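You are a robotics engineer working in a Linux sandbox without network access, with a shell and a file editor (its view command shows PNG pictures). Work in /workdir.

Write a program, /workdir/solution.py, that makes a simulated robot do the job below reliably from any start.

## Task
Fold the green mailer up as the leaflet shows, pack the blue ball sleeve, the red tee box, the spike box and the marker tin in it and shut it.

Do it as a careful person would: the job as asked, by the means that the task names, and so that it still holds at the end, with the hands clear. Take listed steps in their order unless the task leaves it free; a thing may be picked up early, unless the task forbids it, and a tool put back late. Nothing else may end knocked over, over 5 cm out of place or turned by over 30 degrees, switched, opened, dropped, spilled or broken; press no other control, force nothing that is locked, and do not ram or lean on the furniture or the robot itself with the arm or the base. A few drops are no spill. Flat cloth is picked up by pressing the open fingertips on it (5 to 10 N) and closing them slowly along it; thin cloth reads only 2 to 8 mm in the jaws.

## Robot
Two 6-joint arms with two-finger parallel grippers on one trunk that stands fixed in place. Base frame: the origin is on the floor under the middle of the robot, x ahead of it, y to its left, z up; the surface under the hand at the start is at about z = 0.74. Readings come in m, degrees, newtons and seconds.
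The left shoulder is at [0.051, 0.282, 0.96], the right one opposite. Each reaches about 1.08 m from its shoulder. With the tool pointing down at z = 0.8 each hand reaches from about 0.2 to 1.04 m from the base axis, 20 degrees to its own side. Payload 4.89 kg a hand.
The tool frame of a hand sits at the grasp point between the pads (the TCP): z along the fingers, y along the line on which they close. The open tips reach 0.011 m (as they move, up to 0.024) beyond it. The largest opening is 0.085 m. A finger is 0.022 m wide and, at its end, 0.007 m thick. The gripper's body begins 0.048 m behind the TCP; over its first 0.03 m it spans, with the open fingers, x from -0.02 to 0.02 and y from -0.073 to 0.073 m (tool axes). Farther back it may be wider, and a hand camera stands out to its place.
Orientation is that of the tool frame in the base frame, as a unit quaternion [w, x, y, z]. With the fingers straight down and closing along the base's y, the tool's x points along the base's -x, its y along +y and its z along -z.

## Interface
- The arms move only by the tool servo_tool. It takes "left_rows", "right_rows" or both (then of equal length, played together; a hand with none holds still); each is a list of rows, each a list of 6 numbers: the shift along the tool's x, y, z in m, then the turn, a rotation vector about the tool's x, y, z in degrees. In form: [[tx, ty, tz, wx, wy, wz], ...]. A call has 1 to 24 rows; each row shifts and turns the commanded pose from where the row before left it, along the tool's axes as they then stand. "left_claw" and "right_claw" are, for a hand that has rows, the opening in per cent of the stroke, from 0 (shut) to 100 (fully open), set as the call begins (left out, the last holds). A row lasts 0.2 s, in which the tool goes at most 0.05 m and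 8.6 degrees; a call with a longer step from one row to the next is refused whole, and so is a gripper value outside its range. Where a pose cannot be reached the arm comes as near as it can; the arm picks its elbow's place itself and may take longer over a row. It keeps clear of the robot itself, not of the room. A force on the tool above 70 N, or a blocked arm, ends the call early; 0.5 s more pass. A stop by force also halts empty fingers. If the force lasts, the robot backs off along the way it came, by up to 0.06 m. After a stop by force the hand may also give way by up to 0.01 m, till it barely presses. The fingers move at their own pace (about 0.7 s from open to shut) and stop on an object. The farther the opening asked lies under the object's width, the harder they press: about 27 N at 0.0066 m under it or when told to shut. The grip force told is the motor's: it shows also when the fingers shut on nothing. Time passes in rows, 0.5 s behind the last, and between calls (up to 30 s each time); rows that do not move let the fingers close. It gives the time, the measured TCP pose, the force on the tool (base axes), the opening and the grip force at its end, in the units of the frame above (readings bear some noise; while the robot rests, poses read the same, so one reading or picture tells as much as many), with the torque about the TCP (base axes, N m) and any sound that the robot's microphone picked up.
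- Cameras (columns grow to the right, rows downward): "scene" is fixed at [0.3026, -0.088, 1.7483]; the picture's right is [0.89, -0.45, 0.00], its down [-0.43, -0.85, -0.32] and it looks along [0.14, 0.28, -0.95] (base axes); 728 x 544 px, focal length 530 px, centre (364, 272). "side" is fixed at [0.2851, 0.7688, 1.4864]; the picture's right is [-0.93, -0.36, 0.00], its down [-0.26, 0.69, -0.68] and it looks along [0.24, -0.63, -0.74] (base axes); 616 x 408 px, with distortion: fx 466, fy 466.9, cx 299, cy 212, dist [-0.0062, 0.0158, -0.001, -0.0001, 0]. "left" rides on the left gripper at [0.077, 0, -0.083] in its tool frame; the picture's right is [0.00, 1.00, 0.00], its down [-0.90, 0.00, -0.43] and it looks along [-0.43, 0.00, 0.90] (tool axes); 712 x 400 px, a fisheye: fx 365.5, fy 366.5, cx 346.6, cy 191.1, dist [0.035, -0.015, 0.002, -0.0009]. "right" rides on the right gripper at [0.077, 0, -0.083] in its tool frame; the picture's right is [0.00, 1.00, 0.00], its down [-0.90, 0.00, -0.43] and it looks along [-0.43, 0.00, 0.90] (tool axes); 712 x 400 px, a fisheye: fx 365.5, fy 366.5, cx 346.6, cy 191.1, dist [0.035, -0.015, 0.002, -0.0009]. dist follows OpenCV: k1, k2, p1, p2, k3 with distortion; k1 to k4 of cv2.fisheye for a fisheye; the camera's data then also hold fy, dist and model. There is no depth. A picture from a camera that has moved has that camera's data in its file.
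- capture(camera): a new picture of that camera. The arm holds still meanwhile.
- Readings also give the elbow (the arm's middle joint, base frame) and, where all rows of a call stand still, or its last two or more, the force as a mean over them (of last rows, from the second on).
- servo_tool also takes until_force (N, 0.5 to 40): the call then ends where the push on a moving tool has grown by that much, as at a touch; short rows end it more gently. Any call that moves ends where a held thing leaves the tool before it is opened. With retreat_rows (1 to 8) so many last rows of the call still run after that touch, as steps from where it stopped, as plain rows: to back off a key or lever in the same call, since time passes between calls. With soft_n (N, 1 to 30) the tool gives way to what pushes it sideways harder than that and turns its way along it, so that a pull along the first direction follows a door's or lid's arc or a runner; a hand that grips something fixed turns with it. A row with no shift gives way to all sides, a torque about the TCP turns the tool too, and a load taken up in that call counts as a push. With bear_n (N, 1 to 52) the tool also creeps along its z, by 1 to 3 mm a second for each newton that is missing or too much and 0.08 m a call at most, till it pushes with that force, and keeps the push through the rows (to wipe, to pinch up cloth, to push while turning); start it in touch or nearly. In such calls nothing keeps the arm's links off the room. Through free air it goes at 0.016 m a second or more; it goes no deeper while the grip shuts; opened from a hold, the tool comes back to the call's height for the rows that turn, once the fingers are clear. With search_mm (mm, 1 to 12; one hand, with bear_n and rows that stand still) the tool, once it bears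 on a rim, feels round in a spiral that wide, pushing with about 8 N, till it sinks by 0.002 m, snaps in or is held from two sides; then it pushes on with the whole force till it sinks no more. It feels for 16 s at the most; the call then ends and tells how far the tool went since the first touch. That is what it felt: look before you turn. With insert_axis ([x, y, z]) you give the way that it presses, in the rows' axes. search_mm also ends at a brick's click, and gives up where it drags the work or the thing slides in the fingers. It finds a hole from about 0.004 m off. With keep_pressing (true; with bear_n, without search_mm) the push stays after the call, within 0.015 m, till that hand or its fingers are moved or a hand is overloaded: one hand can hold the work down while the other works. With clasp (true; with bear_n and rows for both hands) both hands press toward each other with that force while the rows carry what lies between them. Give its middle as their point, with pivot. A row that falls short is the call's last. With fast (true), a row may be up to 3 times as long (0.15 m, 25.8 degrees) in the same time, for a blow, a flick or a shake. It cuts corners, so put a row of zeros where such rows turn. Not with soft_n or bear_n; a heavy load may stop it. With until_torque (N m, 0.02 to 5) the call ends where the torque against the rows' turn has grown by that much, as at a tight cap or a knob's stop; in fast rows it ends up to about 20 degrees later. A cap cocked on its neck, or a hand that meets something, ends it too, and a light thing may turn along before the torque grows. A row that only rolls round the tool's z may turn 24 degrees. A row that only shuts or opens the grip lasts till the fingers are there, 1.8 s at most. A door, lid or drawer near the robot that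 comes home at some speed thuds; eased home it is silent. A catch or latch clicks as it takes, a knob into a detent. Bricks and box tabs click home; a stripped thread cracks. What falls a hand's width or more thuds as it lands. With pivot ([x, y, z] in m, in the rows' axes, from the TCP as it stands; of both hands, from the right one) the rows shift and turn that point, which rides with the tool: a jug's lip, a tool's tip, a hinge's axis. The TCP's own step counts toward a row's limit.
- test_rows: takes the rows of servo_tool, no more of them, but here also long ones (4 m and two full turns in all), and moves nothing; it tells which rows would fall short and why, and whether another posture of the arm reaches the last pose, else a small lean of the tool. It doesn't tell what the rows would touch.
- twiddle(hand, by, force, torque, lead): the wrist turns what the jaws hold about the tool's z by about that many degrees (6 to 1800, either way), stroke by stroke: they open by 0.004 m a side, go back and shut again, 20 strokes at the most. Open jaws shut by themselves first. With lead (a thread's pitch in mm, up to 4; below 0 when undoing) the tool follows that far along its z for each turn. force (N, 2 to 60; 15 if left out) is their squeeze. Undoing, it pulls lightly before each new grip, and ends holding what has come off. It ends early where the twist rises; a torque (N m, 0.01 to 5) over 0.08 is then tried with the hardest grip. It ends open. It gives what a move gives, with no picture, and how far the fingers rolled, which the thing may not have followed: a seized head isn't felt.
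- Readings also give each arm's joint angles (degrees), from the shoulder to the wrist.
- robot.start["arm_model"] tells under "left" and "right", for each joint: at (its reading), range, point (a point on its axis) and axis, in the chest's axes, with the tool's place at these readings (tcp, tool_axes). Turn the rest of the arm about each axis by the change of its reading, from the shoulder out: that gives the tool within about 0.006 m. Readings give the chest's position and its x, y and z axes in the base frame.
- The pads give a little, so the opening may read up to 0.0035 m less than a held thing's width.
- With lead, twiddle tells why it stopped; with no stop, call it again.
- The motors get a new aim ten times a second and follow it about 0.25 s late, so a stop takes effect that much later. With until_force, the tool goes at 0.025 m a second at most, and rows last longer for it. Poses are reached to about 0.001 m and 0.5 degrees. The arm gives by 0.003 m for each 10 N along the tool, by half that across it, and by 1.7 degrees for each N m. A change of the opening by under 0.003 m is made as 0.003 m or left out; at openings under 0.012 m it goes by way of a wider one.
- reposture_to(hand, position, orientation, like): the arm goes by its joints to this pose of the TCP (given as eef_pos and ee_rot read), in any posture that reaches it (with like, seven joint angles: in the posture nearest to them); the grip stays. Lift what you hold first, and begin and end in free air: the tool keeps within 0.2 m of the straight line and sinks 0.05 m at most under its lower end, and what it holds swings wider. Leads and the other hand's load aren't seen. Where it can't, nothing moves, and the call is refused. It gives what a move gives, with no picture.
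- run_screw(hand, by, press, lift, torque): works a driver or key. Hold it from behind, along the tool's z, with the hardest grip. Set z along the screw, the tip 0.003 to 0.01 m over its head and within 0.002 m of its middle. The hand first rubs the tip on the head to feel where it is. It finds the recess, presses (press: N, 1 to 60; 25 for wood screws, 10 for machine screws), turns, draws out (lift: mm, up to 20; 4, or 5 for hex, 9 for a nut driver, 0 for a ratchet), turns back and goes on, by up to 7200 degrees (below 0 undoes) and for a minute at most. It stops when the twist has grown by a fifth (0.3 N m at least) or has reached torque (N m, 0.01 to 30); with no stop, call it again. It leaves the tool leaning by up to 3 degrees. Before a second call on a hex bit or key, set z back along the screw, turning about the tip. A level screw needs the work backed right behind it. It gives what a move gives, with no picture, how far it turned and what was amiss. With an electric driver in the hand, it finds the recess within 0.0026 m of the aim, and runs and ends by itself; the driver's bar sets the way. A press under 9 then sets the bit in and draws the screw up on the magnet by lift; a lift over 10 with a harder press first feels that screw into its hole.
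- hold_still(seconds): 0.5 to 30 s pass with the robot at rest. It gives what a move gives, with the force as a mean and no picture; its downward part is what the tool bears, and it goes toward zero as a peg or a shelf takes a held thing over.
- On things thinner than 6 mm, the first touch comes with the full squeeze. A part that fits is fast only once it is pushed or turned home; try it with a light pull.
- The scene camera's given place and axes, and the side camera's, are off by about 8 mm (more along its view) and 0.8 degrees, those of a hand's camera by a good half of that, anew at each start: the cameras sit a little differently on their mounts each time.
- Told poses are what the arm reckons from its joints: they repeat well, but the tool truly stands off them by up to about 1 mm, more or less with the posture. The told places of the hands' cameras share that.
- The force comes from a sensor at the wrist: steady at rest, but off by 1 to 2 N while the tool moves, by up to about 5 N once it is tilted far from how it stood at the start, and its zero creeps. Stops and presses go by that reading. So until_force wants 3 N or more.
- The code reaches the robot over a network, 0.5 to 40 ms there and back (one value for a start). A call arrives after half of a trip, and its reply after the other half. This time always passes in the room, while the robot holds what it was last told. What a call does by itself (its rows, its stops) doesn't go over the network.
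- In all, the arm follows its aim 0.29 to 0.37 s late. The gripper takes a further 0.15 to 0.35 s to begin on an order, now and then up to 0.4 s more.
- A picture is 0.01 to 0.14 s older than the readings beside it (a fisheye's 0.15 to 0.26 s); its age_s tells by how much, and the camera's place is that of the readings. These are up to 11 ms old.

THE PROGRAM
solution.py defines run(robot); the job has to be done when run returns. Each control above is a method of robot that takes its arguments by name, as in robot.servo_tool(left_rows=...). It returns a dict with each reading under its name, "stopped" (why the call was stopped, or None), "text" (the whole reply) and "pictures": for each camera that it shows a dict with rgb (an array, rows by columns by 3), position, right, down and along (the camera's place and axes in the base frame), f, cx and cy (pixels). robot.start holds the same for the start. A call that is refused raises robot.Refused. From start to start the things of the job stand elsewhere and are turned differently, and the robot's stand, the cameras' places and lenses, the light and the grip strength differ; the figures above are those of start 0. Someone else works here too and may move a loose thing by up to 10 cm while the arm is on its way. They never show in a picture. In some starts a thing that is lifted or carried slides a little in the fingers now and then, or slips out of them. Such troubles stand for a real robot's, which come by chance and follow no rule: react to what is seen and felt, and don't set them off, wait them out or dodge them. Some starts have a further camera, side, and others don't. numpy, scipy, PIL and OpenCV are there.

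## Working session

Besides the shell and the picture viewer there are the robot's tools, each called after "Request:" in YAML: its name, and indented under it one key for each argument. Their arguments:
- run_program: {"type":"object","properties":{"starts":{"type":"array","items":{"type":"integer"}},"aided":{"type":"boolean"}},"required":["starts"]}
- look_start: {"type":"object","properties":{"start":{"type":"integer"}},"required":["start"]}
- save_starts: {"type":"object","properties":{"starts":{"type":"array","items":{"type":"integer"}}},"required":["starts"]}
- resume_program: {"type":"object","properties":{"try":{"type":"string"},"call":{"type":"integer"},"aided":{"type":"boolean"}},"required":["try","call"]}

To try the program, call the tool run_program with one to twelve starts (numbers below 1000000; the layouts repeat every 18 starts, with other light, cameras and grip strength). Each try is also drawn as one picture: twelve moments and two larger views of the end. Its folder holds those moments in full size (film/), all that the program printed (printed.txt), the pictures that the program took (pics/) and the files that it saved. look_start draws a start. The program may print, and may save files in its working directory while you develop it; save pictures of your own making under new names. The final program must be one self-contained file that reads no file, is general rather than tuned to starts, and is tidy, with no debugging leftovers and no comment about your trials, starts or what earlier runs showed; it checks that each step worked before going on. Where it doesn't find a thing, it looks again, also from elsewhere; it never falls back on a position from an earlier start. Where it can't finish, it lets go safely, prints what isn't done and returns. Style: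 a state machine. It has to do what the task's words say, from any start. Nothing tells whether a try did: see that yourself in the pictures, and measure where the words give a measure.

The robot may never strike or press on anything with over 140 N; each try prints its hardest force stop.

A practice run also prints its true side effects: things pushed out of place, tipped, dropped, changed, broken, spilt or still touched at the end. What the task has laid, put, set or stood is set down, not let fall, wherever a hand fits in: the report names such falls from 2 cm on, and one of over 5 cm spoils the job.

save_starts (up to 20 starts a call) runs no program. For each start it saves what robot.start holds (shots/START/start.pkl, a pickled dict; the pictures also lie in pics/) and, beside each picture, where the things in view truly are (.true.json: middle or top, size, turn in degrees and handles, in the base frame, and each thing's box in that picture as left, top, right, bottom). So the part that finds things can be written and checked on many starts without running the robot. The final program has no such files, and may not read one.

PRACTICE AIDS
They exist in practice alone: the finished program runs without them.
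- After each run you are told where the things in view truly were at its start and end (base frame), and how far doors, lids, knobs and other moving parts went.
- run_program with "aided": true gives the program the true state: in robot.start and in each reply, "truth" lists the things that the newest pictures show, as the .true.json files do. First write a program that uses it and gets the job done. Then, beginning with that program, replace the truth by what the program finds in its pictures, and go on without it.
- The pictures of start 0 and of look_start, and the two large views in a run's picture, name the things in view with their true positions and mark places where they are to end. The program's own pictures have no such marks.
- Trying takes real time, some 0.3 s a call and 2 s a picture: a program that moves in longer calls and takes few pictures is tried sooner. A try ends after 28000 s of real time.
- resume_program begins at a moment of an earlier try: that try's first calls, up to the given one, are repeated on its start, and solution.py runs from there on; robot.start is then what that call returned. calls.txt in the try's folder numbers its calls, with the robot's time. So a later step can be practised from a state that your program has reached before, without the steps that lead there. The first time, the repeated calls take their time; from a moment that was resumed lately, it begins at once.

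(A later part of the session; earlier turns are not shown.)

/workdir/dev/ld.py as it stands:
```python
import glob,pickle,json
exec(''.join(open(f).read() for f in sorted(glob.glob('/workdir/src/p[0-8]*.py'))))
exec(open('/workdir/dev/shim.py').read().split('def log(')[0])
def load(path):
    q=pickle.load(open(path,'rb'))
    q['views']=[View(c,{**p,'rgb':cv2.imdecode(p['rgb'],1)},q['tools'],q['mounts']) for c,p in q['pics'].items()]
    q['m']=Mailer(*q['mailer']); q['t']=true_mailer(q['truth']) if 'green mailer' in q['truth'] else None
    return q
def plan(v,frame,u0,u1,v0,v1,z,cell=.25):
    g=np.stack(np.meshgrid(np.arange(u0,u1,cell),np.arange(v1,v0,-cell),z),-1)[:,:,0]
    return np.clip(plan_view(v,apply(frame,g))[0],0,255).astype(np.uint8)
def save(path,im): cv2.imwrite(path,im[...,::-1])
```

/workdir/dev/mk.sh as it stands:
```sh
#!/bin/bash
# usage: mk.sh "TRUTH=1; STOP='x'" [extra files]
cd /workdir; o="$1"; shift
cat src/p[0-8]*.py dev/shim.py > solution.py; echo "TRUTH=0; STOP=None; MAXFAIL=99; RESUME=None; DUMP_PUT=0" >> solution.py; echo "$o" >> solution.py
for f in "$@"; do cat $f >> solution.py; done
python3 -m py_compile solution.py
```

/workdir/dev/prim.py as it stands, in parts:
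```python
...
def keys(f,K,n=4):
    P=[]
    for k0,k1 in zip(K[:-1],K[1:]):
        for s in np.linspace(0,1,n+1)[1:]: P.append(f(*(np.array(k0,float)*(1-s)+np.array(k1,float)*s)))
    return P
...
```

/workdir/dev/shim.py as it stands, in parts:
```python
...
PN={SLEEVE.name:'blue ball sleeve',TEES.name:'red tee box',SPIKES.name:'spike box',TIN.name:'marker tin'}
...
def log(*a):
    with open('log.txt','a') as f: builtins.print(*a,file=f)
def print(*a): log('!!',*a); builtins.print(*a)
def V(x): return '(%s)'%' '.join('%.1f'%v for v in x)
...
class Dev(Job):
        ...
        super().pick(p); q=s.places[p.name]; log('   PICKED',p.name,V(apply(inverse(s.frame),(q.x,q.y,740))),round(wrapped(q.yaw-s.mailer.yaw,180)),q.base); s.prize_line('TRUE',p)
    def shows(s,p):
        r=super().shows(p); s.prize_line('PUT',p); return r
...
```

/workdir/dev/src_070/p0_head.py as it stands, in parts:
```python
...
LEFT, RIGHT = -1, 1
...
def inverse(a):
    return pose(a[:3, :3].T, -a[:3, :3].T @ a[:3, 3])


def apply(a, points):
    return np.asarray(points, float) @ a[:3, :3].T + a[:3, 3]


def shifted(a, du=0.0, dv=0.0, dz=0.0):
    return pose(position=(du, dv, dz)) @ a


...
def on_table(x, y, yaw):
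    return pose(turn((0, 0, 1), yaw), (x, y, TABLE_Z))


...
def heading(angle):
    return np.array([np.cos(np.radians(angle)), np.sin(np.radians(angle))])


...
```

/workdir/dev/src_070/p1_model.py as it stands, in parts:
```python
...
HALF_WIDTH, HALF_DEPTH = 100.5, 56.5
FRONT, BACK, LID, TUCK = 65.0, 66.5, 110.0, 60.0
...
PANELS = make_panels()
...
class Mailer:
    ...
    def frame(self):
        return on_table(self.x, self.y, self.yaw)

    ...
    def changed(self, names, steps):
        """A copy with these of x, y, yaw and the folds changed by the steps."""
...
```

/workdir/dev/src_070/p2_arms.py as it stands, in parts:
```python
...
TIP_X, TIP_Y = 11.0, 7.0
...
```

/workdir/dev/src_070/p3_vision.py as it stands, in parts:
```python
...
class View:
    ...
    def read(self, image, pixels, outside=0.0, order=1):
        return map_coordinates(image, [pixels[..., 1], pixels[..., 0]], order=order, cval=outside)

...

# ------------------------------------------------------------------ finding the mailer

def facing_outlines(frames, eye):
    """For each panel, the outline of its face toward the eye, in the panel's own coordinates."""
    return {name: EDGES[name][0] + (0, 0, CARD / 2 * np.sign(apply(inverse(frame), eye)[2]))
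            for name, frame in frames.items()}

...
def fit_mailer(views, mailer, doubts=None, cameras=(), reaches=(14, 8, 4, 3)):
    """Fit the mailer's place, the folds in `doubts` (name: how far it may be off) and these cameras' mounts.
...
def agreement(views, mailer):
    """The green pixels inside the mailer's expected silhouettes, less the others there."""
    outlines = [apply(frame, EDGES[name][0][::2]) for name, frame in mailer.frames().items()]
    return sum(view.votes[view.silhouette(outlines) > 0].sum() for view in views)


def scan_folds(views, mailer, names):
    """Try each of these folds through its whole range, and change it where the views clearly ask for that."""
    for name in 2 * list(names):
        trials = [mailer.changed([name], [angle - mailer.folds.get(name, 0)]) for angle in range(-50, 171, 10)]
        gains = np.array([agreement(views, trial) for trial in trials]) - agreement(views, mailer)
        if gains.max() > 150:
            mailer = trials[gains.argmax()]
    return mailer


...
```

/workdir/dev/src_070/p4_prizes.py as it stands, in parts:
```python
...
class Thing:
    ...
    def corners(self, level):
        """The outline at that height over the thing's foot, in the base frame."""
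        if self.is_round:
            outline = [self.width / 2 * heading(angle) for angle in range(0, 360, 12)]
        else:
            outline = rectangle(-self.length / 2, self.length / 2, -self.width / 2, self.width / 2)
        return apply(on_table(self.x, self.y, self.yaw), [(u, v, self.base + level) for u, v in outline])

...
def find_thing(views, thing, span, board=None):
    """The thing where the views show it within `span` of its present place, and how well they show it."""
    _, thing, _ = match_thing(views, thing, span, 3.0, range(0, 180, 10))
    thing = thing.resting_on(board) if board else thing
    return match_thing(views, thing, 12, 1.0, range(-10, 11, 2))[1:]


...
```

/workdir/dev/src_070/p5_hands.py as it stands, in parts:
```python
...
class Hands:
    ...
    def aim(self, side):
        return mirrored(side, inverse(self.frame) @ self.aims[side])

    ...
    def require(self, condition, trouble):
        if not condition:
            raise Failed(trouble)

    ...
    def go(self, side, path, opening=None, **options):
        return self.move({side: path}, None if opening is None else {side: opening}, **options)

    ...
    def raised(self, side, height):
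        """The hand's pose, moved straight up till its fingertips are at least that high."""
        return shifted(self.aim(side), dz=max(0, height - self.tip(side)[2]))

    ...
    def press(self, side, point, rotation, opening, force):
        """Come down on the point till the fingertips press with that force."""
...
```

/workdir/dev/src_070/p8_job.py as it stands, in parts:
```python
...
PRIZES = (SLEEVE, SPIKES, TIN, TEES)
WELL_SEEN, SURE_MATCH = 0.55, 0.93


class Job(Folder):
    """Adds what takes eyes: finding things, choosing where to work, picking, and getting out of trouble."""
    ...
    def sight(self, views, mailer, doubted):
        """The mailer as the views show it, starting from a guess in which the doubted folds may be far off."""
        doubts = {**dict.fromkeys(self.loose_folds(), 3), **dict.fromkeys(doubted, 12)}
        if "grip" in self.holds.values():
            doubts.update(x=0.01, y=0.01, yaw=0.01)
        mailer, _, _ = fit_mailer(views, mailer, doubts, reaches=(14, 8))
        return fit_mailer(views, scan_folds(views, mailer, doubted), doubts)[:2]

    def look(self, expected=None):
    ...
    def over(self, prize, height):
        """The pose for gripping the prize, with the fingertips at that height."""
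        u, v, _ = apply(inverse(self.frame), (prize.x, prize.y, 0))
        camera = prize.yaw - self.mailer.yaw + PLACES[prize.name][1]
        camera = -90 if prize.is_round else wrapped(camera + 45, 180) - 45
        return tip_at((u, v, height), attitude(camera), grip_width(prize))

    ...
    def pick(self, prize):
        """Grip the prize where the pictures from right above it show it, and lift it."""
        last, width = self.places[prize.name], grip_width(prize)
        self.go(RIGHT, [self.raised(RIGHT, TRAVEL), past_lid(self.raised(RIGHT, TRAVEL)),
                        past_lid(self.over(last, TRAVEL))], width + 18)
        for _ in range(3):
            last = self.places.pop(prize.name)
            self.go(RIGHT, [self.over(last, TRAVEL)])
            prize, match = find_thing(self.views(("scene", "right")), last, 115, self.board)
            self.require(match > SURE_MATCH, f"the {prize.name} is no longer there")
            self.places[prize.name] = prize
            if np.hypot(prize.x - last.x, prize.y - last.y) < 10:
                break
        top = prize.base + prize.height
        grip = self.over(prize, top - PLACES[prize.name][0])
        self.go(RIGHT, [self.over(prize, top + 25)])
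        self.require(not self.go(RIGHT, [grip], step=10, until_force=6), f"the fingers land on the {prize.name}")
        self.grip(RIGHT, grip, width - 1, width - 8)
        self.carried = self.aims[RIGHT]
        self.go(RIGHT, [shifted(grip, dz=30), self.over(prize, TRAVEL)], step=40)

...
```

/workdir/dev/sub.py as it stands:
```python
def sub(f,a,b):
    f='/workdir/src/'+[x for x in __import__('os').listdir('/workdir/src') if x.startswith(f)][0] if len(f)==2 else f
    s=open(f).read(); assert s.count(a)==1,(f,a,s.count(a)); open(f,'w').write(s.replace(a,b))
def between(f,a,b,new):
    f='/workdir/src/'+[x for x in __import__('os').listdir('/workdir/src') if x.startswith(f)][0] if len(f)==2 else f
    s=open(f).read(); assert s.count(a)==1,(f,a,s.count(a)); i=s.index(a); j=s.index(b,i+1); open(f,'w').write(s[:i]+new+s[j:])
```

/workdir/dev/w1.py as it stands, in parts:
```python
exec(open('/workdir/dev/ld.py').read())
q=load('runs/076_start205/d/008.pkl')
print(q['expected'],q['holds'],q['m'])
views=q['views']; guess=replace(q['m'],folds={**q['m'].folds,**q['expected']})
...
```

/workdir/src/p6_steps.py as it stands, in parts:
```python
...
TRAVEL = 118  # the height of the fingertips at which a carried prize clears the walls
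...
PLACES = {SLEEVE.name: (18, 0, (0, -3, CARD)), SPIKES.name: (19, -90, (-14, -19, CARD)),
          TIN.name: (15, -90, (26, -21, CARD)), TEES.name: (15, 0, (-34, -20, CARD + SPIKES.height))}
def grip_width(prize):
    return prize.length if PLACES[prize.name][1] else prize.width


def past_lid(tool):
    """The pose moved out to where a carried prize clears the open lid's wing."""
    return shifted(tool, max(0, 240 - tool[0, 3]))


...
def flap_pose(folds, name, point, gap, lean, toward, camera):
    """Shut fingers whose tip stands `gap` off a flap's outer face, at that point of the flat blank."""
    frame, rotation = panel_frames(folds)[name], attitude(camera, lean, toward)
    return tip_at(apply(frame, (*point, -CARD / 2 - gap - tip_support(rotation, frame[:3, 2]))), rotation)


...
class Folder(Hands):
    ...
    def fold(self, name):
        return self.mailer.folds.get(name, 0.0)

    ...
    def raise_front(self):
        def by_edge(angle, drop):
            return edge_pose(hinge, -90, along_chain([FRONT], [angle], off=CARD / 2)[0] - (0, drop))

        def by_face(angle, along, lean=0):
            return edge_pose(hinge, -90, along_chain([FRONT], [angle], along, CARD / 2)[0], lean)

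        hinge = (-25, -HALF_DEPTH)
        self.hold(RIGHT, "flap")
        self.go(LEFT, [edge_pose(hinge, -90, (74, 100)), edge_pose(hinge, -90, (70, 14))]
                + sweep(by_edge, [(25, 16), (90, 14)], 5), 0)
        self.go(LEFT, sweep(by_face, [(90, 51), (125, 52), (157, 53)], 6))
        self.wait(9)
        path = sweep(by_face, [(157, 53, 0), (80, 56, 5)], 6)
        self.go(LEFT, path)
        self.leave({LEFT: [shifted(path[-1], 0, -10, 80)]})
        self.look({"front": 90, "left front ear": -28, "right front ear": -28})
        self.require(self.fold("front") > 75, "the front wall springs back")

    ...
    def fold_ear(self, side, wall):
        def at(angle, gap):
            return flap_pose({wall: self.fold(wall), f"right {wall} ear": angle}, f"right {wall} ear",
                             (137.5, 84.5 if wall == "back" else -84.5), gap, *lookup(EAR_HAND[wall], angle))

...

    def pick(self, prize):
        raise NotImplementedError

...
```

View /workdir/dev/o.png

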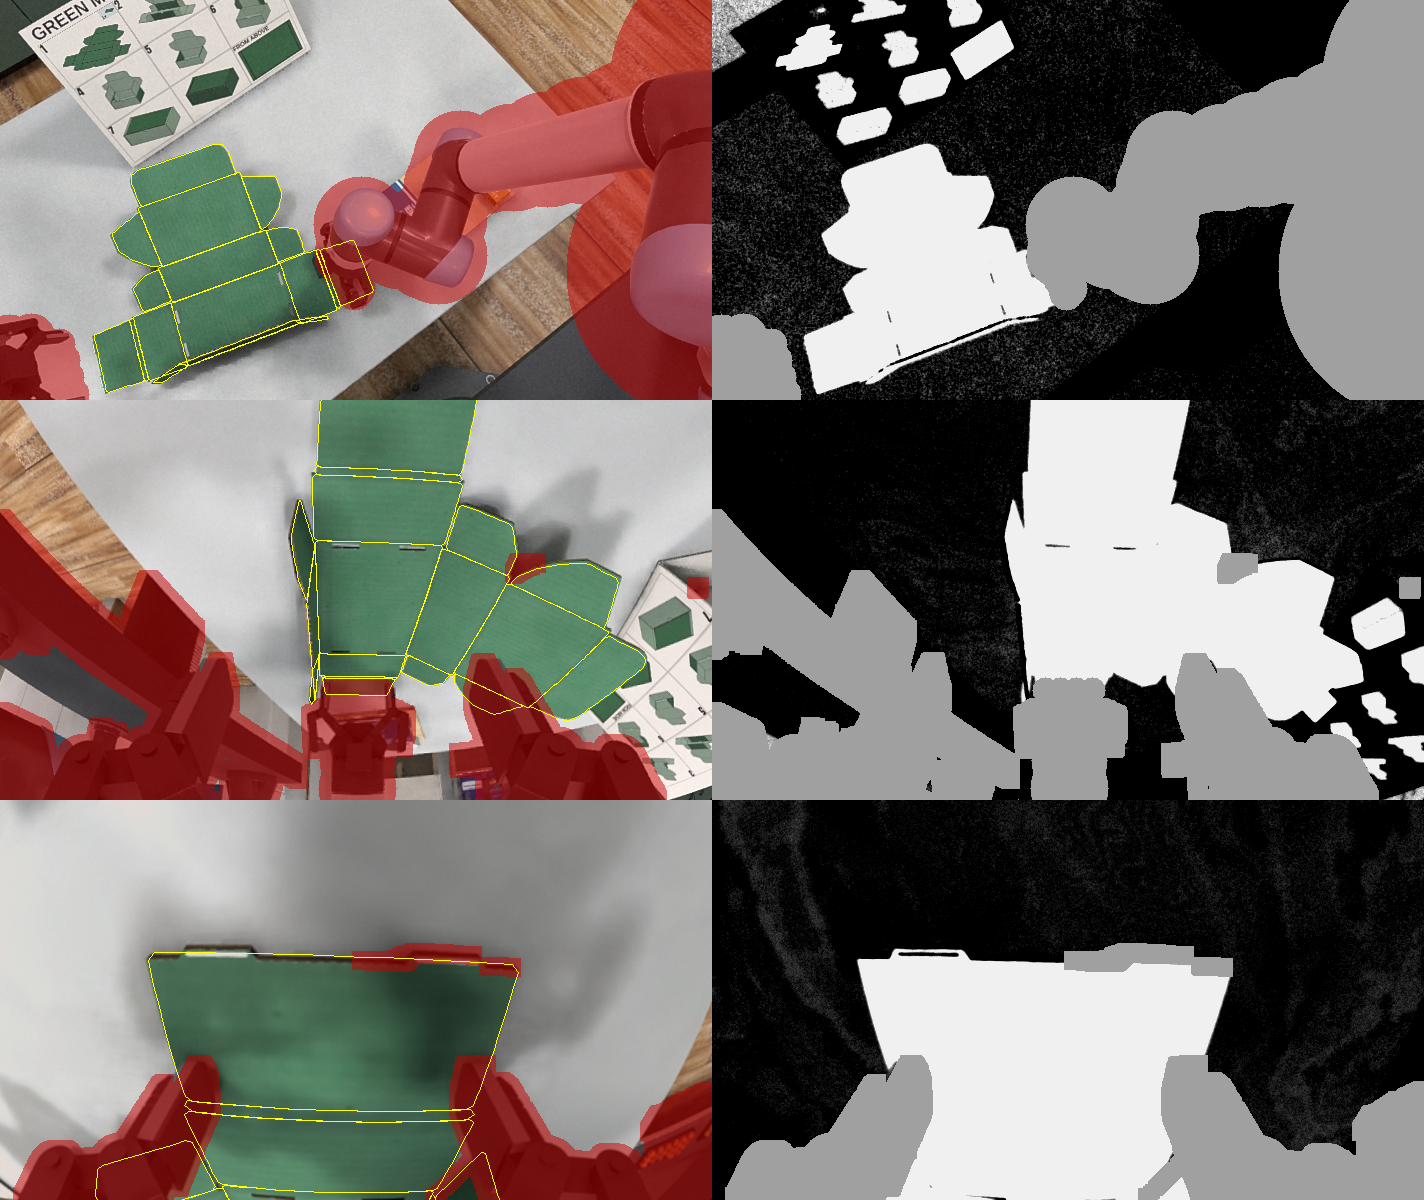

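```bash
cd /workdir; cat src/p4*.py; cat src/p0*.py | sed -n 1,93p; cat runs/075_start211/printed.txt; ls runs/075_start211/pics | tail -30 | tr '\n' ' '
```

```text
# ------------------------------------------------------------------ finding the prizes

@dataclass(frozen=True)
class Thing:
    name: str
    length: float
    width: float
    height: float
    colour: str
    x: float = 0.0
    y: float = 0.0
    yaw: float = 0.0
    base: float = 0.0

    @property
    def is_round(self):
        return self.length == self.width

    def corners(self, level):
        """The outline at that height over the thing's foot, in the base frame."""
        if self.is_round:
            outline = [self.width / 2 * heading(angle) for angle in range(0, 360, 12)]
        else:
            outline = rectangle(-self.length / 2, self.length / 2, -self.width / 2, self.width / 2)
        return apply(on_table(self.x, self.y, self.yaw), [(u, v, self.base + level) for u, v in outline])

    def resting_on(self, board):
        u, v, _ = apply(inverse(on_table(board.x, board.y, board.yaw)), (self.x, self.y, 0))
        return replace(self, base=board.height if abs(u) < board.length / 2 and abs(v) < board.width / 2 else 0.0)


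SLEEVE = Thing("ball sleeve", 135, 46, 46, "blue")
TEES = Thing("tee box", 82, 40, 22, "red")
SPIKES = Thing("spike box", 56, 40, 26, "yellow")
TIN = Thing("marker tin", 48, 48, 20, "white")
BOARD = Thing("board", 220, 160, 9, "tan")


def likeness(rgb, colour):
    """From 0 to 1: how much each pixel has that colour, in light or in shade."""
    red, green, blue = cv2.split(rgb + 12)
    measure = {"blue": lambda: np.minimum(1 - red / blue - 0.25, 1 - green / blue - 0.1),
               "red": lambda: 1 - np.maximum(green, blue) / red - 0.32,
               "yellow": lambda: np.minimum(1 - blue / green - 0.36, green / red - 0.55),
               "tan": lambda: np.minimum(1 - blue / red - 0.14, 1.04 - green / red),
               "white": lambda: np.minimum(0.6 * (rgb.min(2) / (rgb.max(2) + 1) - 0.76), (green - 70) / 300)}[colour]()
    return np.clip(measure / 0.08, 0, 1)


def edge_field(image, faint):
    """Each pixel's edge direction as (cos, sin) of the doubled angle, fading out for faint edges."""
    image = cv2.GaussianBlur(image, (0, 0), 0.9)
    across, down = (np.atleast_3d(cv2.Sobel(image, cv2.CV_32F, *order)) / 8 for order in ((1, 0), (0, 1)))
    power = (across ** 2 + down ** 2).sum(2) + faint ** 2
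    return (across ** 2 - down ** 2).sum(2) / power, 2 * (across * down).sum(2) / power


def plan_view(view, grid):
    """The picture as it falls on a level grid of points, and which of them the camera sees."""
    pixels = view.project(grid).astype(np.float32)
    return cv2.remap(view.rgb, pixels, None, cv2.INTER_LINEAR, borderMode=cv2.BORDER_REPLICATE), view.sees(pixels)


def match_thing(views, thing, span, cell, turns):
    """The likeliest place within `span` of the thing's present one, and how well the best view shows it there."""
    half = round((np.hypot(thing.length, thing.width) / 2 + thing.height) / cell)
    offsets = cell * np.arange(-round(span / cell) - half, round(span / cell) + half + 1)
    top = TABLE_Z + thing.base + thing.height
    grid = np.stack(np.meshgrid(thing.x + offsets, thing.y + offsets, top, indexing="ij"), -1)[:, :, 0]

    def drawn(points):
        mask = np.zeros((2 * half + 1, 2 * half + 1), np.uint8)
        corners = (points[:, 1::-1] - (thing.y, thing.x)) / cell + half
        cv2.fillConvexPoly(mask, cv2.convexHull(np.round(corners * 16).astype(np.int32)), 255, cv2.LINE_AA, 4)
        return mask.astype(np.float32) / 255

    layers = []
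    for view in views:
        rgb, sees = plan_view(view, grid)
        layers.append([(layer * sees).astype(np.float32)
                       for layer in (likeness(rgb, thing.colour) - 0.4, *edge_field(rgb, 4 * np.sqrt(cell)))])
    best = (-np.inf, thing, 0)
    for angle in [0] if thing.is_round else turns:
        turned = replace(thing, yaw=wrapped(thing.yaw + angle, 180))
        face, foot = turned.corners(thing.height), turned.corners(0)
        rim = edge_field(drawn(face), 0.2)
        scores = []
        for view, images in zip(views, layers):
            eye = view.frame[:3, 3]
            body = drawn(np.vstack([face, eye + (foot - eye) * (top - eye[2]) / (foot[:, 2:] - eye[2])]))
            ring = cv2.dilate(body, np.ones((2 * round(5 / cell) + 1,) * 2)) - body
            templates = [body / body.sum() - ring / ring.sum(), *(part / np.hypot(*rim).sum() for part in rim)]
            scores.append(sum(cv2.matchTemplate(*pair, cv2.TM_CCORR) for pair in zip(images, templates)))
        total = sum(scores)
        index = np.unravel_index(total.argmax(), total.shape)
        if total[index] > best[0]:
            x, y, _ = grid[index[0] + half, index[1] + half]
            best = (total[index], replace(turned, x=x, y=y), max(score[index] for score in scores))
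    return best


def coverage(view, thing):
    """The share of the thing's top that has its colour in the picture."""
    u, v = np.meshgrid(*(np.linspace(-0.4, 0.4, 20) * size for size in (thing.length, thing.width)))
    top = np.stack([u, v, np.full_like(u, thing.base + thing.height)], -1)
    return likeness(plan_view(view, apply(on_table(thing.x, thing.y, thing.yaw), top))[0], thing.colour).mean()


def find_thing(views, thing, span, board=None):
    """The thing where the views show it within `span` of its present place, and how well they show it."""
    _, thing, _ = match_thing(views, thing, span, 3.0, range(0, 180, 10))
    thing = thing.resting_on(board) if board else thing
    return match_thing(views, thing, 12, 1.0, range(-10, 11, 2))[1:]


# ------------------------------------------------------------------ the table and what stands on it

def disc(diameter):
    return cv2.getStructuringElement(cv2.MORPH_ELLIPSE, (2 * round(diameter / CELL / 2) + 1,) * 2)


def charted(outlines):
    """The cells of the table's map under these convex outlines."""
    mask = np.zeros(GRID.shape[:2], np.uint8)
    for points in outlines:
        cv2.fillConvexPoly(mask, cv2.convexHull(np.round(cells(points)).astype(np.int32)), 1)
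    return mask


def signed_distance(inside, cell):
    return np.where(inside, distance_transform_edt(inside) - 0.5, 0.5 - distance_transform_edt(~inside)) * cell


class Table:
    """How far points lie inside the table's edge, and how far from the things on it."""

    VOXEL = 2 * CELL

    def __init__(self, view, mailer, things):
        outlines = [apply(frame, EDGES[name][0]) for name, frame in mailer.frames().items()]
        for thing in things:
            face, foot = thing.corners(thing.height), thing.corners(0)
            outlines.append(np.vstack([face, foot]))
        eye = view.frame[:3, 3]
        known = charted(eye + (points - eye) * (TABLE_Z - eye[2]) / (points[:, 2:] - eye[2]) for points in outlines)
        rgb, sees = plan_view(view, GRID)
        light = rgb.mean(2)
        plain = (rgb.min(2) > 0.8 * rgb.max(2)) & (light > 80)
        plain &= cv2.morphologyEx(light, cv2.MORPH_BLACKHAT, disc(24)) < 0.09 * light
        bare = cv2.morphologyEx((plain & sees) | cv2.dilate(known, disc(24)), cv2.MORPH_OPEN, disc(48))
        _, labels = cv2.connectedComponents(bare)
        column, row = np.round(cells((mailer.x, mailer.y))).astype(int)
        top = charted([GRID[labels == labels[row, column]]])
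        self.inside = signed_distance(top > 0, CELL)

        behind = apply(inverse(mailer.frame), GRID)[..., 1] > 200
        tall = sees & (bare == 0) & (likeness(rgb, "tan") < 0.5) & (behind | (top > 0))
        tall = cv2.morphologyEx(tall.astype(np.uint8), cv2.MORPH_OPEN, disc(24))
        distance = np.linalg.norm(GRID[..., :2] - (mailer.x, mailer.y), axis=-1)
        heights = tall * (10 + 2 * (distance - distance[tall > 0].min(initial=1e4)))
        for thing in things:
            heights = np.maximum(heights, charted([thing.corners(0)]) * (thing.base + thing.height))
        solid = heights[::2, ::2, None] > np.arange(0, 400, self.VOXEL)
        self.room = signed_distance(~np.pad(solid, ((0, 0), (0, 0), (0, 12))), self.VOXEL)
        self.room[..., 0] = np.minimum(self.room[..., 0], signed_distance(~solid[..., 0], self.VOXEL))

    def support(self, points):
        return map_coordinates(self.inside, np.moveaxis(cells(points)[..., ::-1], -1, 0), order=1, mode="nearest")

    def clearance(self, points):
        index = np.moveaxis((points - GRID[0, 0]) / self.VOXEL, -1, 0)
        return map_coordinates(self.room, index, order=1, mode="nearest")


"""Fold the green mailer, pack the four prizes in it and shut it.

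Lengths are in mm and angles in degrees. The mailer's frame lies on the table under the middle
of its floor: u to the right, v toward the lid, z up. A hand's poses are written for the right
hand in that frame and mirrored for the left, so u always grows toward the hand's own side.
"""
import re
from collections import Counter
from contextlib import suppress
from dataclasses import dataclass, field, replace

import cv2
import numpy as np
from scipy.ndimage import distance_transform_edt, map_coordinates
from scipy.optimize import minimize
from scipy.spatial.transform import Rotation

LEFT, RIGHT = -1, 1
HAND = {LEFT: "left", RIGHT: "right"}
TABLE_Z = 740.0


class Failed(Exception):
    """A step did not work."""


class OutOfReach(Failed):
    """The arm came only as near to a pose as it could."""


# ------------------------------------------------------------------ rigid motions

def turn(axis, angle):
    axis = np.asarray(axis, float)
    return cv2.Rodrigues(axis / np.linalg.norm(axis) * np.radians(angle))[0]


def pose(rotation=np.eye(3), position=(0, 0, 0)):
    matrix = np.eye(4)
    matrix[:3, :3], matrix[:3, 3] = rotation, position
    return matrix


def inverse(a):
    return pose(a[:3, :3].T, -a[:3, :3].T @ a[:3, 3])


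def apply(a, points):
    return np.asarray(points, float) @ a[:3, :3].T + a[:3, 3]


def shifted(a, du=0.0, dv=0.0, dz=0.0):
    return pose(position=(du, dv, dz)) @ a


def hinged(axis, angle, point):
    rotation = turn(axis, angle)
    return pose(rotation, point - rotation @ point)


def on_table(x, y, yaw):
    return pose(turn((0, 0, 1), yaw), (x, y, TABLE_Z))


def turn_between(a, b):
    return Rotation.from_matrix(a[:3, :3].T @ b[:3, :3]).as_rotvec()


def blend(a, b, share):
    rotation = a[:3, :3] @ cv2.Rodrigues(turn_between(a, b) * share)[0]
    return pose(rotation, a[:3, 3] + share * (b[:3, 3] - a[:3, 3]))


def heading(angle):
    return np.array([np.cos(np.radians(angle)), np.sin(np.radians(angle))])


def wrapped(angle, period=360.0):
    return (angle + period / 2) % period - period / 2


def sweep(function, keys, steps):
    """The function's values at so many steps between each two keys, the first key left out."""
    keys = np.array(keys, float).reshape(len(keys), -1)
    return [function(*(a + (b - a) * k / steps))
            for a, b in zip(keys, keys[1:]) for k in range(1, steps + 1)]


def lookup(table, key):
    table = np.array(table, float)
    return [np.interp(key, table[:, 0], column) for column in table.T[1:]]


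spike box: the fingers land on the spike box
spike box: the fingers land on the spike box
spike box: the fingers land on the spike box
spike box: the fingers land on the spike box
spike box: the fingers land on the spike box
spike box: the fingers land on the spike box
Not done: spike box; push the spike box aside; marker tin; tee box; fold the right wing; fold the left wing; shut the lid; seat the lid
464_left.json 464_left.png 465_right.json 465_right.png 469_scene.json 469_scene.png 470_right.json 470_right.png 481_scene.json 481_scene.png 482_left.json 482_left.png 483_right.json 483_right.png 487_scene.json 487_scene.png 488_right.json 488_right.png 499_scene.json 499_scene.png 500_left.json 500_left.png 501_right.json 501_right.png 507_scene.json 507_scene.png 508_left.json 508_left.png 509_right.json 509_right.png 
```

```bash
cd /workdir; cp -r src dev/src_075; cat > dev/w2.py <<'E'
import sys
exec(open('/workdir/dev/ld.py').read())
def scan_new(views, mailer, names):
    for name in 2 * [name for name in reversed(PANELS) if name in names]+[n for n in names if n not in PANELS]:
        trials = [mailer.changed([name], [angle - mailer.folds.get(name, 0)]) for angle in range(-50, 101, 10)]
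        gains = np.array([agreement(views, trial) for trial in trials]) - agreement(views, mailer)
        if gains.max() > 150:
            mailer = trials[gains.argmax()]
    return mailer
old=scan_folds
files=sorted(f for r in sys.argv[2:] for f in glob.glob('runs/%s_*/d/*.pkl'%r))[int(sys.argv[1])::2]
for f in files:
    q=pickle.load(open(f,'rb'))
    if not q['expected'] or 'green mailer' not in q['truth']: continue
    q=load(f); j=Job.__new__(Job); j.mailer=q['m']; j.holds=q['holds']; out=[]
    for fn in (old,scan_new):
        scan_folds=fn; ex=dict(q['expected'])
        if fn is scan_new and ex.get('left front ear')==-28: ex['left front ear']=ex['right front ear']=-20
        m,seen=j.sight(q['views'],replace(q['m'],folds={**q['m'].folds,**ex}),ex)
        out.append({k:(round(m.folds[k]),round(q['t'].folds[k])) for k in ex if k in q['t'].folds and abs(m.folds[k]-q['t'].folds[k])>12})
    print(f,q['state'],out if any(out) else 'ok',flush=True)
E
grep -n "PANELS" -A22 src/p1*.py | head -60; (OMP_NUM_THREADS=1 python3 dev/w2.py 0 069 076 074 > dev/w2a.txt &  OMP_NUM_THREADS=1 python3 dev/w2.py 1 069 076 074 > dev/w2b.txt; wait); cat dev/w2a.txt dev/w2b.txt | grep -c ok$; cat dev/w2a.txt dev/w2b.txt | grep -v ok$ | sort | cut -c1-220
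```

```text
38:PANELS = make_panels()
39-
40-
41-def panel_frames(folds):
42-    """Where each panel's middle plane lies in the mailer's frame.
43-
44-    The fold "tilt" raises the floor about the back crease and leaves the back wall where it is.
45-    """
46-    frames = {}
47:    for name, (parent, crease, outward, _) in PANELS.items():
48-        if parent is None:
49-            frames[name] = pose(position=(0, 0, CARD / 2)) @ hinged(
50-                (-1, 0, 0), folds.get("tilt", 0), np.array([0, HALF_DEPTH, 0]))
51-        else:
52-            angle = folds.get(name, 0) + (folds.get("tilt", 0) if name == "back" else 0)
53-            frames[name] = frames[parent] @ hinged((outward[1], -outward[0], 0), angle, np.array([*crease, 0]))
54-    return frames
55-
56-
57-def outline_samples(outline, spacing=5.0):
58-    """Points along an outline, with the directions along it and out of it."""
59-    points, tangents = [], []
60-    for a, b in zip(outline, outline[1:] + outline[:1]):
61-        a, b = np.array([*a, 0.0]), np.array([*b, 0.0])
62-        length = np.linalg.norm(b - a)
63-        count = max(1, round(length / spacing))
64-        points += [a + (b - a) * (k + 0.5) / count for k in range(count)]
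65-        tangents += [(b - a) / length] * count
66-    return np.array(points), np.array(tangents), np.cross(tangents, (0, 0, 1))
67-
68-
69:EDGES = {name: outline_samples(panel[3]) for name, panel in PANELS.items()}
70-
71-
72-@dataclass
73-class Mailer:
74-    x: float
75-    y: float
76-    yaw: float
77-    folds: dict = field(default_factory=dict)
78-
79-    @property
80-    def frame(self):
81-        return on_table(self.x, self.y, self.yaw)
82-
83-    def frames(self):
84-        frame = self.frame
85-        return {name: frame @ panel for name, panel in panel_frames(self.folds).items()}
86-
87-    def changed(self, names, steps):
88-        """A copy with these of x, y, yaw and the folds changed by the steps."""
89-        other = Mailer(self.x, self.y, self.yaw, dict(self.folds))
90-        for name, step in zip(names, steps):
91-            if name in ("x", "y", "yaw"):
213
runs/069_start116/d/008.pkl raise the front wall [{'back': (0, 28)}, {'back': (0, 28)}]
runs/069_start116/d/009.pkl raise the front wall [{'back': (0, 28), 'front': (65, 78)}, {'back': (0, 28), 'front': (-50, 78)}]
runs/069_start116/d/010.pkl raise the front wall [{'front': (171, 150), 'right front ear': (-50, -36)}, {'right front ear': (0, -36)}]
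runs/069_start116/d/012.pkl raise the back wall [{'left back ear': (-12, 0)}, {'left back ear': (-12, 0)}]
runs/069_start116/d/016.pkl fold the right back ear [{'right back ear': (104, 92)}, {'right back ear': (104, 92)}]
runs/069_start116/d/025.pkl crease the left wall [{'left inner': (49, 33)}, {'left inner': (49, 33)}]
runs/069_start116/d/047.pkl seat the lid [{'lid': (161, 92)}, {'lid': (133, 92), 'tuck': (30, 88)}]
runs/069_start118/d/009.pkl raise the front wall [{'back': (0, 28), 'front': (150, 74)}, {'back': (0, 28), 'front': (-34, 74)}]
runs/069_start118/d/010.pkl raise the front wall [{'back': (5, 29), 'front': (140, 67)}, {'back': (5, 29), 'front': (140, 67)}]
runs/069_start118/d/011.pkl raise the front wall [{'back': (0, 28)}, {'back': (0, 28)}]
runs/069_start118/d/013.pkl raise the front wall [{'right front ear': (-1, -13)}, {}]
runs/069_start118/d/014.pkl raise the back wall [{'back': (0, 28)}, {'back': (1, 28)}]
runs/069_start118/d/015.pkl raise the back wall [{'back': (5, 27)}, {'back': (5, 27)}]
runs/069_start118/d/019.pkl fold the left back ear [{'left back ear': (108, 91)}, {'left back ear': (108, 91)}]
runs/069_start118/d/026.pkl crease the right wall [{'right rim': (67, 49), 'right inner': (16, 34)}, {'right rim': (67, 49), 'right inner': (16, 34)}]
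runs/069_start118/d/051.pkl shut the lid [{'lid': (148, 89)}, {'lid': (148, 89)}]
runs/069_start118/d/052.pkl seat the lid [{'lid': (125, 92)}, {'lid': (125, 92)}]
runs/069_start120/d/010.pkl raise the back wall [{'left back ear': (-13, 0)}, {'left back ear': (-13, 0)}]
runs/069_start120/d/014.pkl fold the right back ear [{'right back ear': (106, 91)}, {'right back ear': (106, 91)}]
runs/069_start120/d/019.pkl crease the right wall [{'right rim': (59, 47)}, {'right rim': (59, 47)}]
runs/069_start120/d/045.pkl seat the lid [{'lid': (135, 91)}, {'lid': (129, 91), 'tuck': (30, 88)}]
runs/069_start127/d/008.pkl raise the front wall [{'front': (168, 150), 'left front ear': (-47, -33), 'right front ear': (129, -33)}, {'left front ear': (-52, -33), 'right front ear': (0, -33)}]
runs/069_start127/d/023.pkl crease the left wall [{'left rim': (71, 48)}, {'left rim': (71, 48)}]
runs/069_start127/d/048.pkl seat the lid [{'lid': (112, 91)}, {'lid': (109, 91)}]
runs/069_start130/d/011.pkl raise the front wall [{'back': (0, 28), 'front': (151, 70)}, {'back': (0, 28), 'front': (102, 70)}]
runs/069_start130/d/014.pkl raise the back wall [{'left back ear': (-13, 0)}, {'left back ear': (-13, 0)}]
runs/069_start130/d/018.pkl fold the right back ear [{'right back ear': (104, 92)}, {'right back ear': (104, 92)}]
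runs/069_start130/d/027.pkl crease the left wall [{'left rim': (66, 46), 'left inner': (16, 37)}, {'left rim': (66, 46), 'left inner': (16, 37)}]
runs/069_start130/d/049.pkl seat the lid [{'lid': (169, 91), 'tuck': (121, 88)}, {'lid': (133, 91), 'tuck': (21, 88)}]
runs/069_start135/d/010.pkl raise the back wall [{'back': (117, 85), 'lid': (91, -8), 'tuck': (19, -18)}, {'lid': (119, -8), 'tuck': (-79, -18)}]
runs/069_start135/d/014.pkl fold the left back ear [{'left back ear': (103, 90)}, {'left back ear': (103, 90)}]
runs/069_start135/d/021.pkl crease the right wall [{'right rim': (62, 45)}, {'right rim': (62, 45)}]
runs/069_start135/d/044.pkl fold the right wing [{'right wing': (112, 92)}, {'right wing': (112, 92)}]
runs/069_start135/d/049.pkl shut the lid [{'lid': (174, 90)}, {'lid': (174, 90)}]
runs/069_start141/d/006.pkl raise the front wall [{'left front ear': (-61, -34)}, {'left front ear': (-61, -34)}]
runs/069_start141/d/012.pkl fold the right back ear [{'right back ear': (110, 93)}, {'right back ear': (110, 93)}]
runs/069_start141/d/021.pkl crease the left wall [{'left rim': (62, 44), 'left inner': (24, 36)}, {'left rim': (62, 44), 'left inner': (24, 36)}]
runs/069_start141/d/043.pkl seat the lid [{'lid': (138, 91)}, {'lid': (129, 91), 'tuck': (30, 88)}]
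runs/069_start143/d/008.pkl raise the front wall [{'front': (162, 148), 'left front ear': (-46, -28), 'right front ear': (-43, -28)}, {'left front ear': (-49, -28)}]
runs/069_start143/d/045.pkl seat the lid [{'lid': (148, 92)}, {'lid': (129, 92), 'tuck': (36, 88)}]
runs/069_start146/d/009.pkl raise the front wall [{'front': (173, 149), 'left front ear': (-53, -30), 'right front ear': (-44, -30)}, {'left front ear': (-57, -30), 'right front ear': (-10, -30)}]
runs/069_start146/d/011.pkl raise the back wall [{'left back ear': (-15, 0)}, {'left back ear': (-15, 0)}]
runs/069_start146/d/015.pkl fold the right back ear [{'right back ear': (112, 92)}, {'right back ear': (112, 92)}]
runs/069_start146/d/024.pkl crease the left wall [{'left rim': (72, 40), 'left inner': (8, 36)}, {'left rim': (72, 40), 'left inner': (8, 36)}]
runs/069_start146/d/046.pkl seat the lid [{'lid': (164, 91), 'tuck': (120, 88)}, {'lid': (164, 91), 'tuck': (120, 88)}]
runs/069_start147/d/008.pkl raise the front wall [{'back': (0, 28)}, {'back': (0, 28), 'front': (86, 69)}]
runs/069_start147/d/009.pkl raise the front wall [{'back': (0, 28), 'front': (147, 73)}, {'back': (0, 28)}]
runs/069_start147/d/010.pkl raise the front wall [{'back': (10, 28), 'front': (162, 66)}, {'back': (10, 28), 'front': (162, 66)}]
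runs/069_start147/d/012.pkl raise the front wall [{'back': (0, 27), 'front': (146, 75)}, {'back': (0, 27), 'front': (146, 75)}]
runs/069_start147/d/013.pkl raise the front wall [{'front': (173, 150), 'left front ear': (-52, -36)}, {'left front ear': (-56, -36), 'right front ear': (0, -36)}]
runs/069_start147/d/015.pkl raise the back wall [{'left back ear': (-12, 0)}, {'left back ear': (-12, 0)}]
runs/069_start147/d/019.pkl fold the right back ear [{'right back ear': (107, 91)}, {'right back ear': (107, 91)}]
runs/069_start147/d/030.pkl open the lid [{'tuck': (76, 53)}, {'tuck': (76, 53)}]
runs/069_start147/d/046.pkl fold the right wing [{'tuck': (66, 53)}, {'tuck': (66, 53)}]
runs/069_start147/d/050.pkl seat the lid [{'lid': (144, 91), 'tuck': (129, 88)}, {'lid': (144, 91), 'tuck': (129, 88)}]
runs/069_start149/d/006.pkl raise the front wall [{'front': (170, 149), 'left front ear': (-50, -29), 'right front ear': (-51, -29)}, {'left front ear': (-49, -29)}]
runs/069_start149/d/008.pkl raise the back wall [{'left back ear': (-13, 0)}, {'left back ear': (-13, 0)}]
runs/069_start149/d/044.pkl shut the lid [{'lid': (151, 90), 'tuck': (108, 90)}, {'lid': (151, 90), 'tuck': (108, 90)}]
runs/069_start149/d/045.pkl seat the lid [{'lid': (150, 91), 'tuck': (116, 88)}, {'lid': (131, 91), 'tuck': (30, 88)}]
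runs/069_start150/d/021.pkl crease the left wall [{'left rim': (62, 45), 'left inner': (20, 37)}, {'left rim': (62, 45), 'left inner': (20, 37)}]
runs/069_start150/d/023.pkl open the lid [{'tuck': (74, 53)}, {'tuck': (74, 53)}]
runs/069_start150/d/042.pkl fold the right wing [{'tuck': (74, 52)}, {'tuck': (74, 52)}]
runs/069_start150/d/046.pkl seat the lid [{'lid': (129, 91)}, {'lid': (168, 91)}]
runs/076_start205/d/008.pkl raise the front wall [{'front': (155, 88), 'right front ear': (-39, -12)}, {}]
```

```bash
cd /workdir; sed -i 's/for name in 2 \* \[name for name in reversed(PANELS).*/for name in 2 * list(names):/' dev/w2.py; sed -i "s/if not q\['expected'\] or/if not q['expected'] or not q['state'].startswith(('raise','crease the back','seat','shut')) or/" dev/w2.py;  (OMP_NUM_THREADS=1 python3 dev/w2.py 0 069 076 074 > dev/w2a.txt &  OMP_NUM_THREADS=1 python3 dev/w2.py 1 069 076 074 > dev/w2b.txt; wait); cat dev/w2a.txt dev/w2b.txt | grep -c ok$; cat dev/w2a.txt dev/w2b.txt | grep -v ok$ | sort | python3 -c "
import sys
for l in sys.stdin:
    a=eval(l[l.index('['):])
    if a[0]!=a[1]: print(l[5:].strip()[:200])
"; grep -n "v10\|v9\|v11\|v12\|!!" runs/069_start135/log.txt | cut -c1-200 | head
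```

```text
60
069_start116/d/010.pkl raise the front wall [{'front': (171, 150), 'right front ear': (-50, -36)}, {'right front ear': (0, -36)}]
069_start118/d/009.pkl raise the front wall [{'back': (0, 28), 'front': (150, 74)}, {'back': (0, 28)}]
069_start118/d/013.pkl raise the front wall [{'right front ear': (-1, -13)}, {}]
069_start127/d/008.pkl raise the front wall [{'front': (168, 150), 'left front ear': (-47, -33), 'right front ear': (129, -33)}, {'left front ear': (-52, -33), 'right front ear': (0, -33)}]
069_start130/d/011.pkl raise the front wall [{'back': (0, 28), 'front': (151, 70)}, {'back': (0, 28)}]
069_start135/d/010.pkl raise the back wall [{'back': (117, 85), 'lid': (91, -8), 'tuck': (19, -18)}, {'lid': (119, -8), 'tuck': (-79, -18)}]
069_start143/d/008.pkl raise the front wall [{'front': (162, 148), 'left front ear': (-46, -28), 'right front ear': (-43, -28)}, {'left front ear': (-49, -28)}]
069_start146/d/009.pkl raise the front wall [{'front': (173, 149), 'left front ear': (-53, -30), 'right front ear': (-44, -30)}, {'left front ear': (-57, -30), 'right front ear': (-10, -30)}]
069_start147/d/009.pkl raise the front wall [{'back': (0, 28), 'front': (147, 73)}, {'back': (0, 28)}]
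069_start147/d/013.pkl raise the front wall [{'front': (173, 150), 'left front ear': (-52, -36)}, {'left front ear': (-56, -36), 'right front ear': (0, -36)}]
069_start149/d/006.pkl raise the front wall [{'front': (170, 149), 'left front ear': (-50, -29), 'right front ear': (-51, -29)}, {'left front ear': (-49, -29)}]
076_start205/d/008.pkl raise the front wall [{'front': (155, 88), 'right front ear': (-39, -12)}, {}]
72:   LOOK v9 err (-0.9 -0.9 -0.0) seen 0.93
89:!! raise the back wall: a pose is out of reach
102:   LOOK v10 err (-0.6 -1.6 -0.2) seen 0.90 Lbaea=0/-12 Rbaea=0/-12
103:!! while recovering: the mailer has been moved
114:   LOOK v11 err (-1.0 -1.2 -0.1) seen 0.86 Lbaea=0/-12 Rbaea=0/-12
136:   LOOK v12 err (-0.7 -0.9 -0.2) seen 0.90
406:!! fold the right wing: a pose is out of reach
488:!! The mailer is folded, packed and shut.
```

```bash
cd /workdir; cat > dev/e1.py <<'E'
exec(open('/workdir/dev/sub.py').read())
sub('p3','for angle in range(-50, 171, 10)]','for angle in range(-50, 101, 10)]')
sub('p6','"left front ear": -28, "right front ear": -28','"left front ear": -20, "right front ear": -20')
sub('p6','''            return flap_pose({wall: self.fold(wall), f"right {wall} ear": angle}, f"right {wall} ear",
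''','''            return flap_pose({wall: min(self.fold(wall), 92), f"right {wall} ear": angle}, f"right {wall} ear",
''')
sub('p8','''        return fit_mailer(views, scan_folds(views, mailer, doubted), doubts)[:2]
''','''        mailer, seen, _ = fit_mailer(views, scan_folds(views, mailer, doubted), doubts)
        return replace(mailer, folds={name: min(angle, MOST_BENT) for name, angle in mailer.folds.items()}), seen
''')
sub('p3','for angle in range(-50, 101, 10)]','''
                  for angle in range(-50, MOST_BENT + 1, 10)]''')
sub('p3','0)]) \n','0)])\n')
sub('p3','''# ------------------------------------------------------------------ finding the mailer

''','''# ------------------------------------------------------------------ finding the mailer

MOST_BENT = 100  # no crease stays bent farther than this by itself


''')
sub('p4','''    def resting_on(self, board):
        u, v, _ = apply(inverse(on_table(board.x, board.y, board.yaw)), (self.x, self.y, 0))
        return replace(self, base=board.height if abs(u) < board.length / 2 and abs(v) < board.width / 2 else 0.0)
''','''    def gap(self, points):
        """How far the nearest of these points lies outside the thing, seen from above."""
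        local = abs(apply(inverse(on_table(self.x, self.y, self.yaw)), points)[:, :2])
        if self.is_round:
            return np.linalg.norm(local, axis=1).min() - self.width / 2
        return (local - (self.length / 2, self.width / 2)).max(1).min()

    def resting_on(self, board):
        return replace(self, base=board.height if board.gap([(self.x, self.y, 0)]) < 0 else 0.0)
''')
between('p8','    def pick(self, prize):','        top = prize.base + prize.height','''    def neighbours(self, prize, views):
        """The box, the board and the other prizes that are still outside the box."""
        things = [Thing("box", 2 * HALF_WIDTH + 8, 2 * HALF_DEPTH + 4, BACK, "green",
                        self.mailer.x, self.mailer.y, self.mailer.yaw), self.board]
        for name in sorted(self.places.keys() - self.made - {prize.name}):
            other, match = find_thing(views, self.places[name], 115, self.board)
            things.append(other if match > SURE_MATCH else self.places[name])
        return [thing for thing in things if thing.base + thing.height > prize.base]

    def finger_room(self, prize, neighbours):
        """How far the open fingers stay from these things when they come down to grip the prize."""
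        inner, height = (grip_width(prize) + SLACK) / 2, prize.base + prize.height - PLACES[prize.name][0]
        tips = apply(self.frame @ self.over(prize, height),
                     [(x, y, 0) for x in (-TIP_X, 0, TIP_X) for y in (-inner - 9, -inner, inner, inner + 9)])
        return min(thing.gap(tips) for thing in neighbours if thing.base + thing.height > height - 1)

    def drag_clear(self, prize, neighbours):
        """Drag the prize by its top to a near place where the fingers have room beside it."""
        def moved(shift):
            return replace(prize, x=prize.x + shift[0], y=prize.y + shift[1])

        def merit(shift):
            goal = moved(shift)
            gaps = [min(thing.gap(passing.corners(0)), passing.gap(thing.corners(0)))
                    for thing in neighbours for passing in (moved(shift / 2), goal)]
            overhang = self.board.gap([(goal.x, goal.y, 0)]) + 12 if prize.base else 0
            return (min(self.finger_room(goal, neighbours), 8) + min(*gaps, 0) - max(overhang, 0)
                    - 0.1 * np.linalg.norm(shift))

        shift = max((far * heading(way) for far in range(10, 60, 8) for way in range(0, 360, 20)), key=merit)
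        top = prize.base + prize.height
        start = self.over(prize, top)
        self.press(RIGHT, (*start[:2, 3], top), start[:3, :3], 0, 7)
        self.go(RIGHT, [shifted(self.aim(RIGHT), *shift @ self.frame[:2, :2])], step=6)
        self.go(RIGHT, [self.raised(RIGHT, TRAVEL)])
        self.places[prize.name] = moved(shift)

    def pick(self, prize):
        """Grip the prize where the pictures from right above it show it, and lift it."""
        last, width = self.places[prize.name], grip_width(prize)
        self.go(RIGHT, [self.raised(RIGHT, TRAVEL), past_lid(self.raised(RIGHT, TRAVEL)),
                        past_lid(self.over(last, TRAVEL))], width + SLACK)
        for looks_left in (3, 2, 1, 0):
            last = self.places.pop(prize.name)
            self.go(RIGHT, [self.over(last, TRAVEL)], width + SLACK)
            views = self.views(("scene", "right"))
            prize, match = find_thing(views, last, 115, self.board)
            self.require(match > SURE_MATCH, f"the {prize.name} is no longer there")
            self.places[prize.name] = prize
            if np.hypot(prize.x - last.x, prize.y - last.y) < 10:
                neighbours = self.neighbours(prize, views)
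                if self.finger_room(prize, neighbours) > 1.5 or not looks_left:
                    break
                self.drag_clear(prize, neighbours)
''')
sub('p8','''WELL_SEEN, SURE_MATCH = 0.55, 0.93
''','''WELL_SEEN, SURE_MATCH = 0.55, 0.93
SLACK = 18  # the fingers open so much wider than the prize that they come down over
''')
sub('dev/shim.py','''    def shows(s,p):''','''    def neighbours(s,p,views):
        r=super().neighbours(p,views); log('   ROOM',p.name,round(p.x),round(p.y),'%.1f'%s.finger_room(p,r),[(t.name,round(t.x),round(t.y),t.base) for t in r]); return r
    def drag_clear(s,p,n):
        log('   DRAG from',[(k,V(np.array(s.robot.truth[k]['centre'])*1000)) for k in [*PN.values(),'prize goods board'] if k in s.robot.truth]); super().drag_clear(p,n)
        q=s.places[p.name]; log('   DRAG aim %.0f %.0f'%(q.x,q.y),[(k,V(np.array(s.robot.truth[k]['centre'])*1000),s.robot.truth[k]['yaw']) for k in [*PN.values(),'prize goods board'] if k in s.robot.truth])
    def shows(s,p):''')
E
python3 dev/e1.py; grep -n "def scan_folds" -A12 src/p3*.py; grep -n "TIP_X\b.*=\|def tip_at" -A6 src/p2*.py | head -40; dev/mk.sh "MAXFAIL=4; STOP='fold the right wing'"
```

```text
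186:def scan_folds(views, mailer, names):
187-    """Try each of these folds through its whole range, and change it where the views clearly ask for that."""
188-    for name in 2 * list(names):
189-        trials = [mailer.changed([name], [angle - mailer.folds.get(name, 0)])
190-                  for angle in range(-50, MOST_BENT + 1, 10)]
191-        gains = np.array([agreement(views, trial) for trial in trials]) - agreement(views, mailer)
192-        if gains.max() > 150:
193-            mailer = trials[gains.argmax()]
194-    return mailer
195-
196-
197-CELL = 4.0
198-GRID = np.stack(np.meshgrid(np.arange(40, 1300, CELL), np.arange(-760, 960, CELL), TABLE_Z, indexing="ij"), -1)[:, :, 0]
4:TIP_X, TIP_Y = 11.0, 7.0
5-IN_HAND = 7  # so many of an arm's first spheres ride with its tool
6-
7-
8-def arm_shape(side, tools):
9-    """For tool poses in the base frame: spheres (centres, radii) that cover the arm, and its spare reach."""
10-    x, z, tcp = tools[..., :3, 0], tools[..., :3, 2], tools[..., :3, 3]
--
55:def tip_at(point, rotation, opening=0.0, at=(0, 0)):
56-    """The tool pose that puts the place `at` (tool x, y) of the fingertips' plane on the point."""
57-    return pose(rotation, np.array(point, float) - rotation @ (*at, tip_reach(opening)))
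58-
59-
60-def tip_support(rotation, normal, opening=0.0):
61-    """How far the middle of the fingertips stands off a plane that their corner touches."""
```

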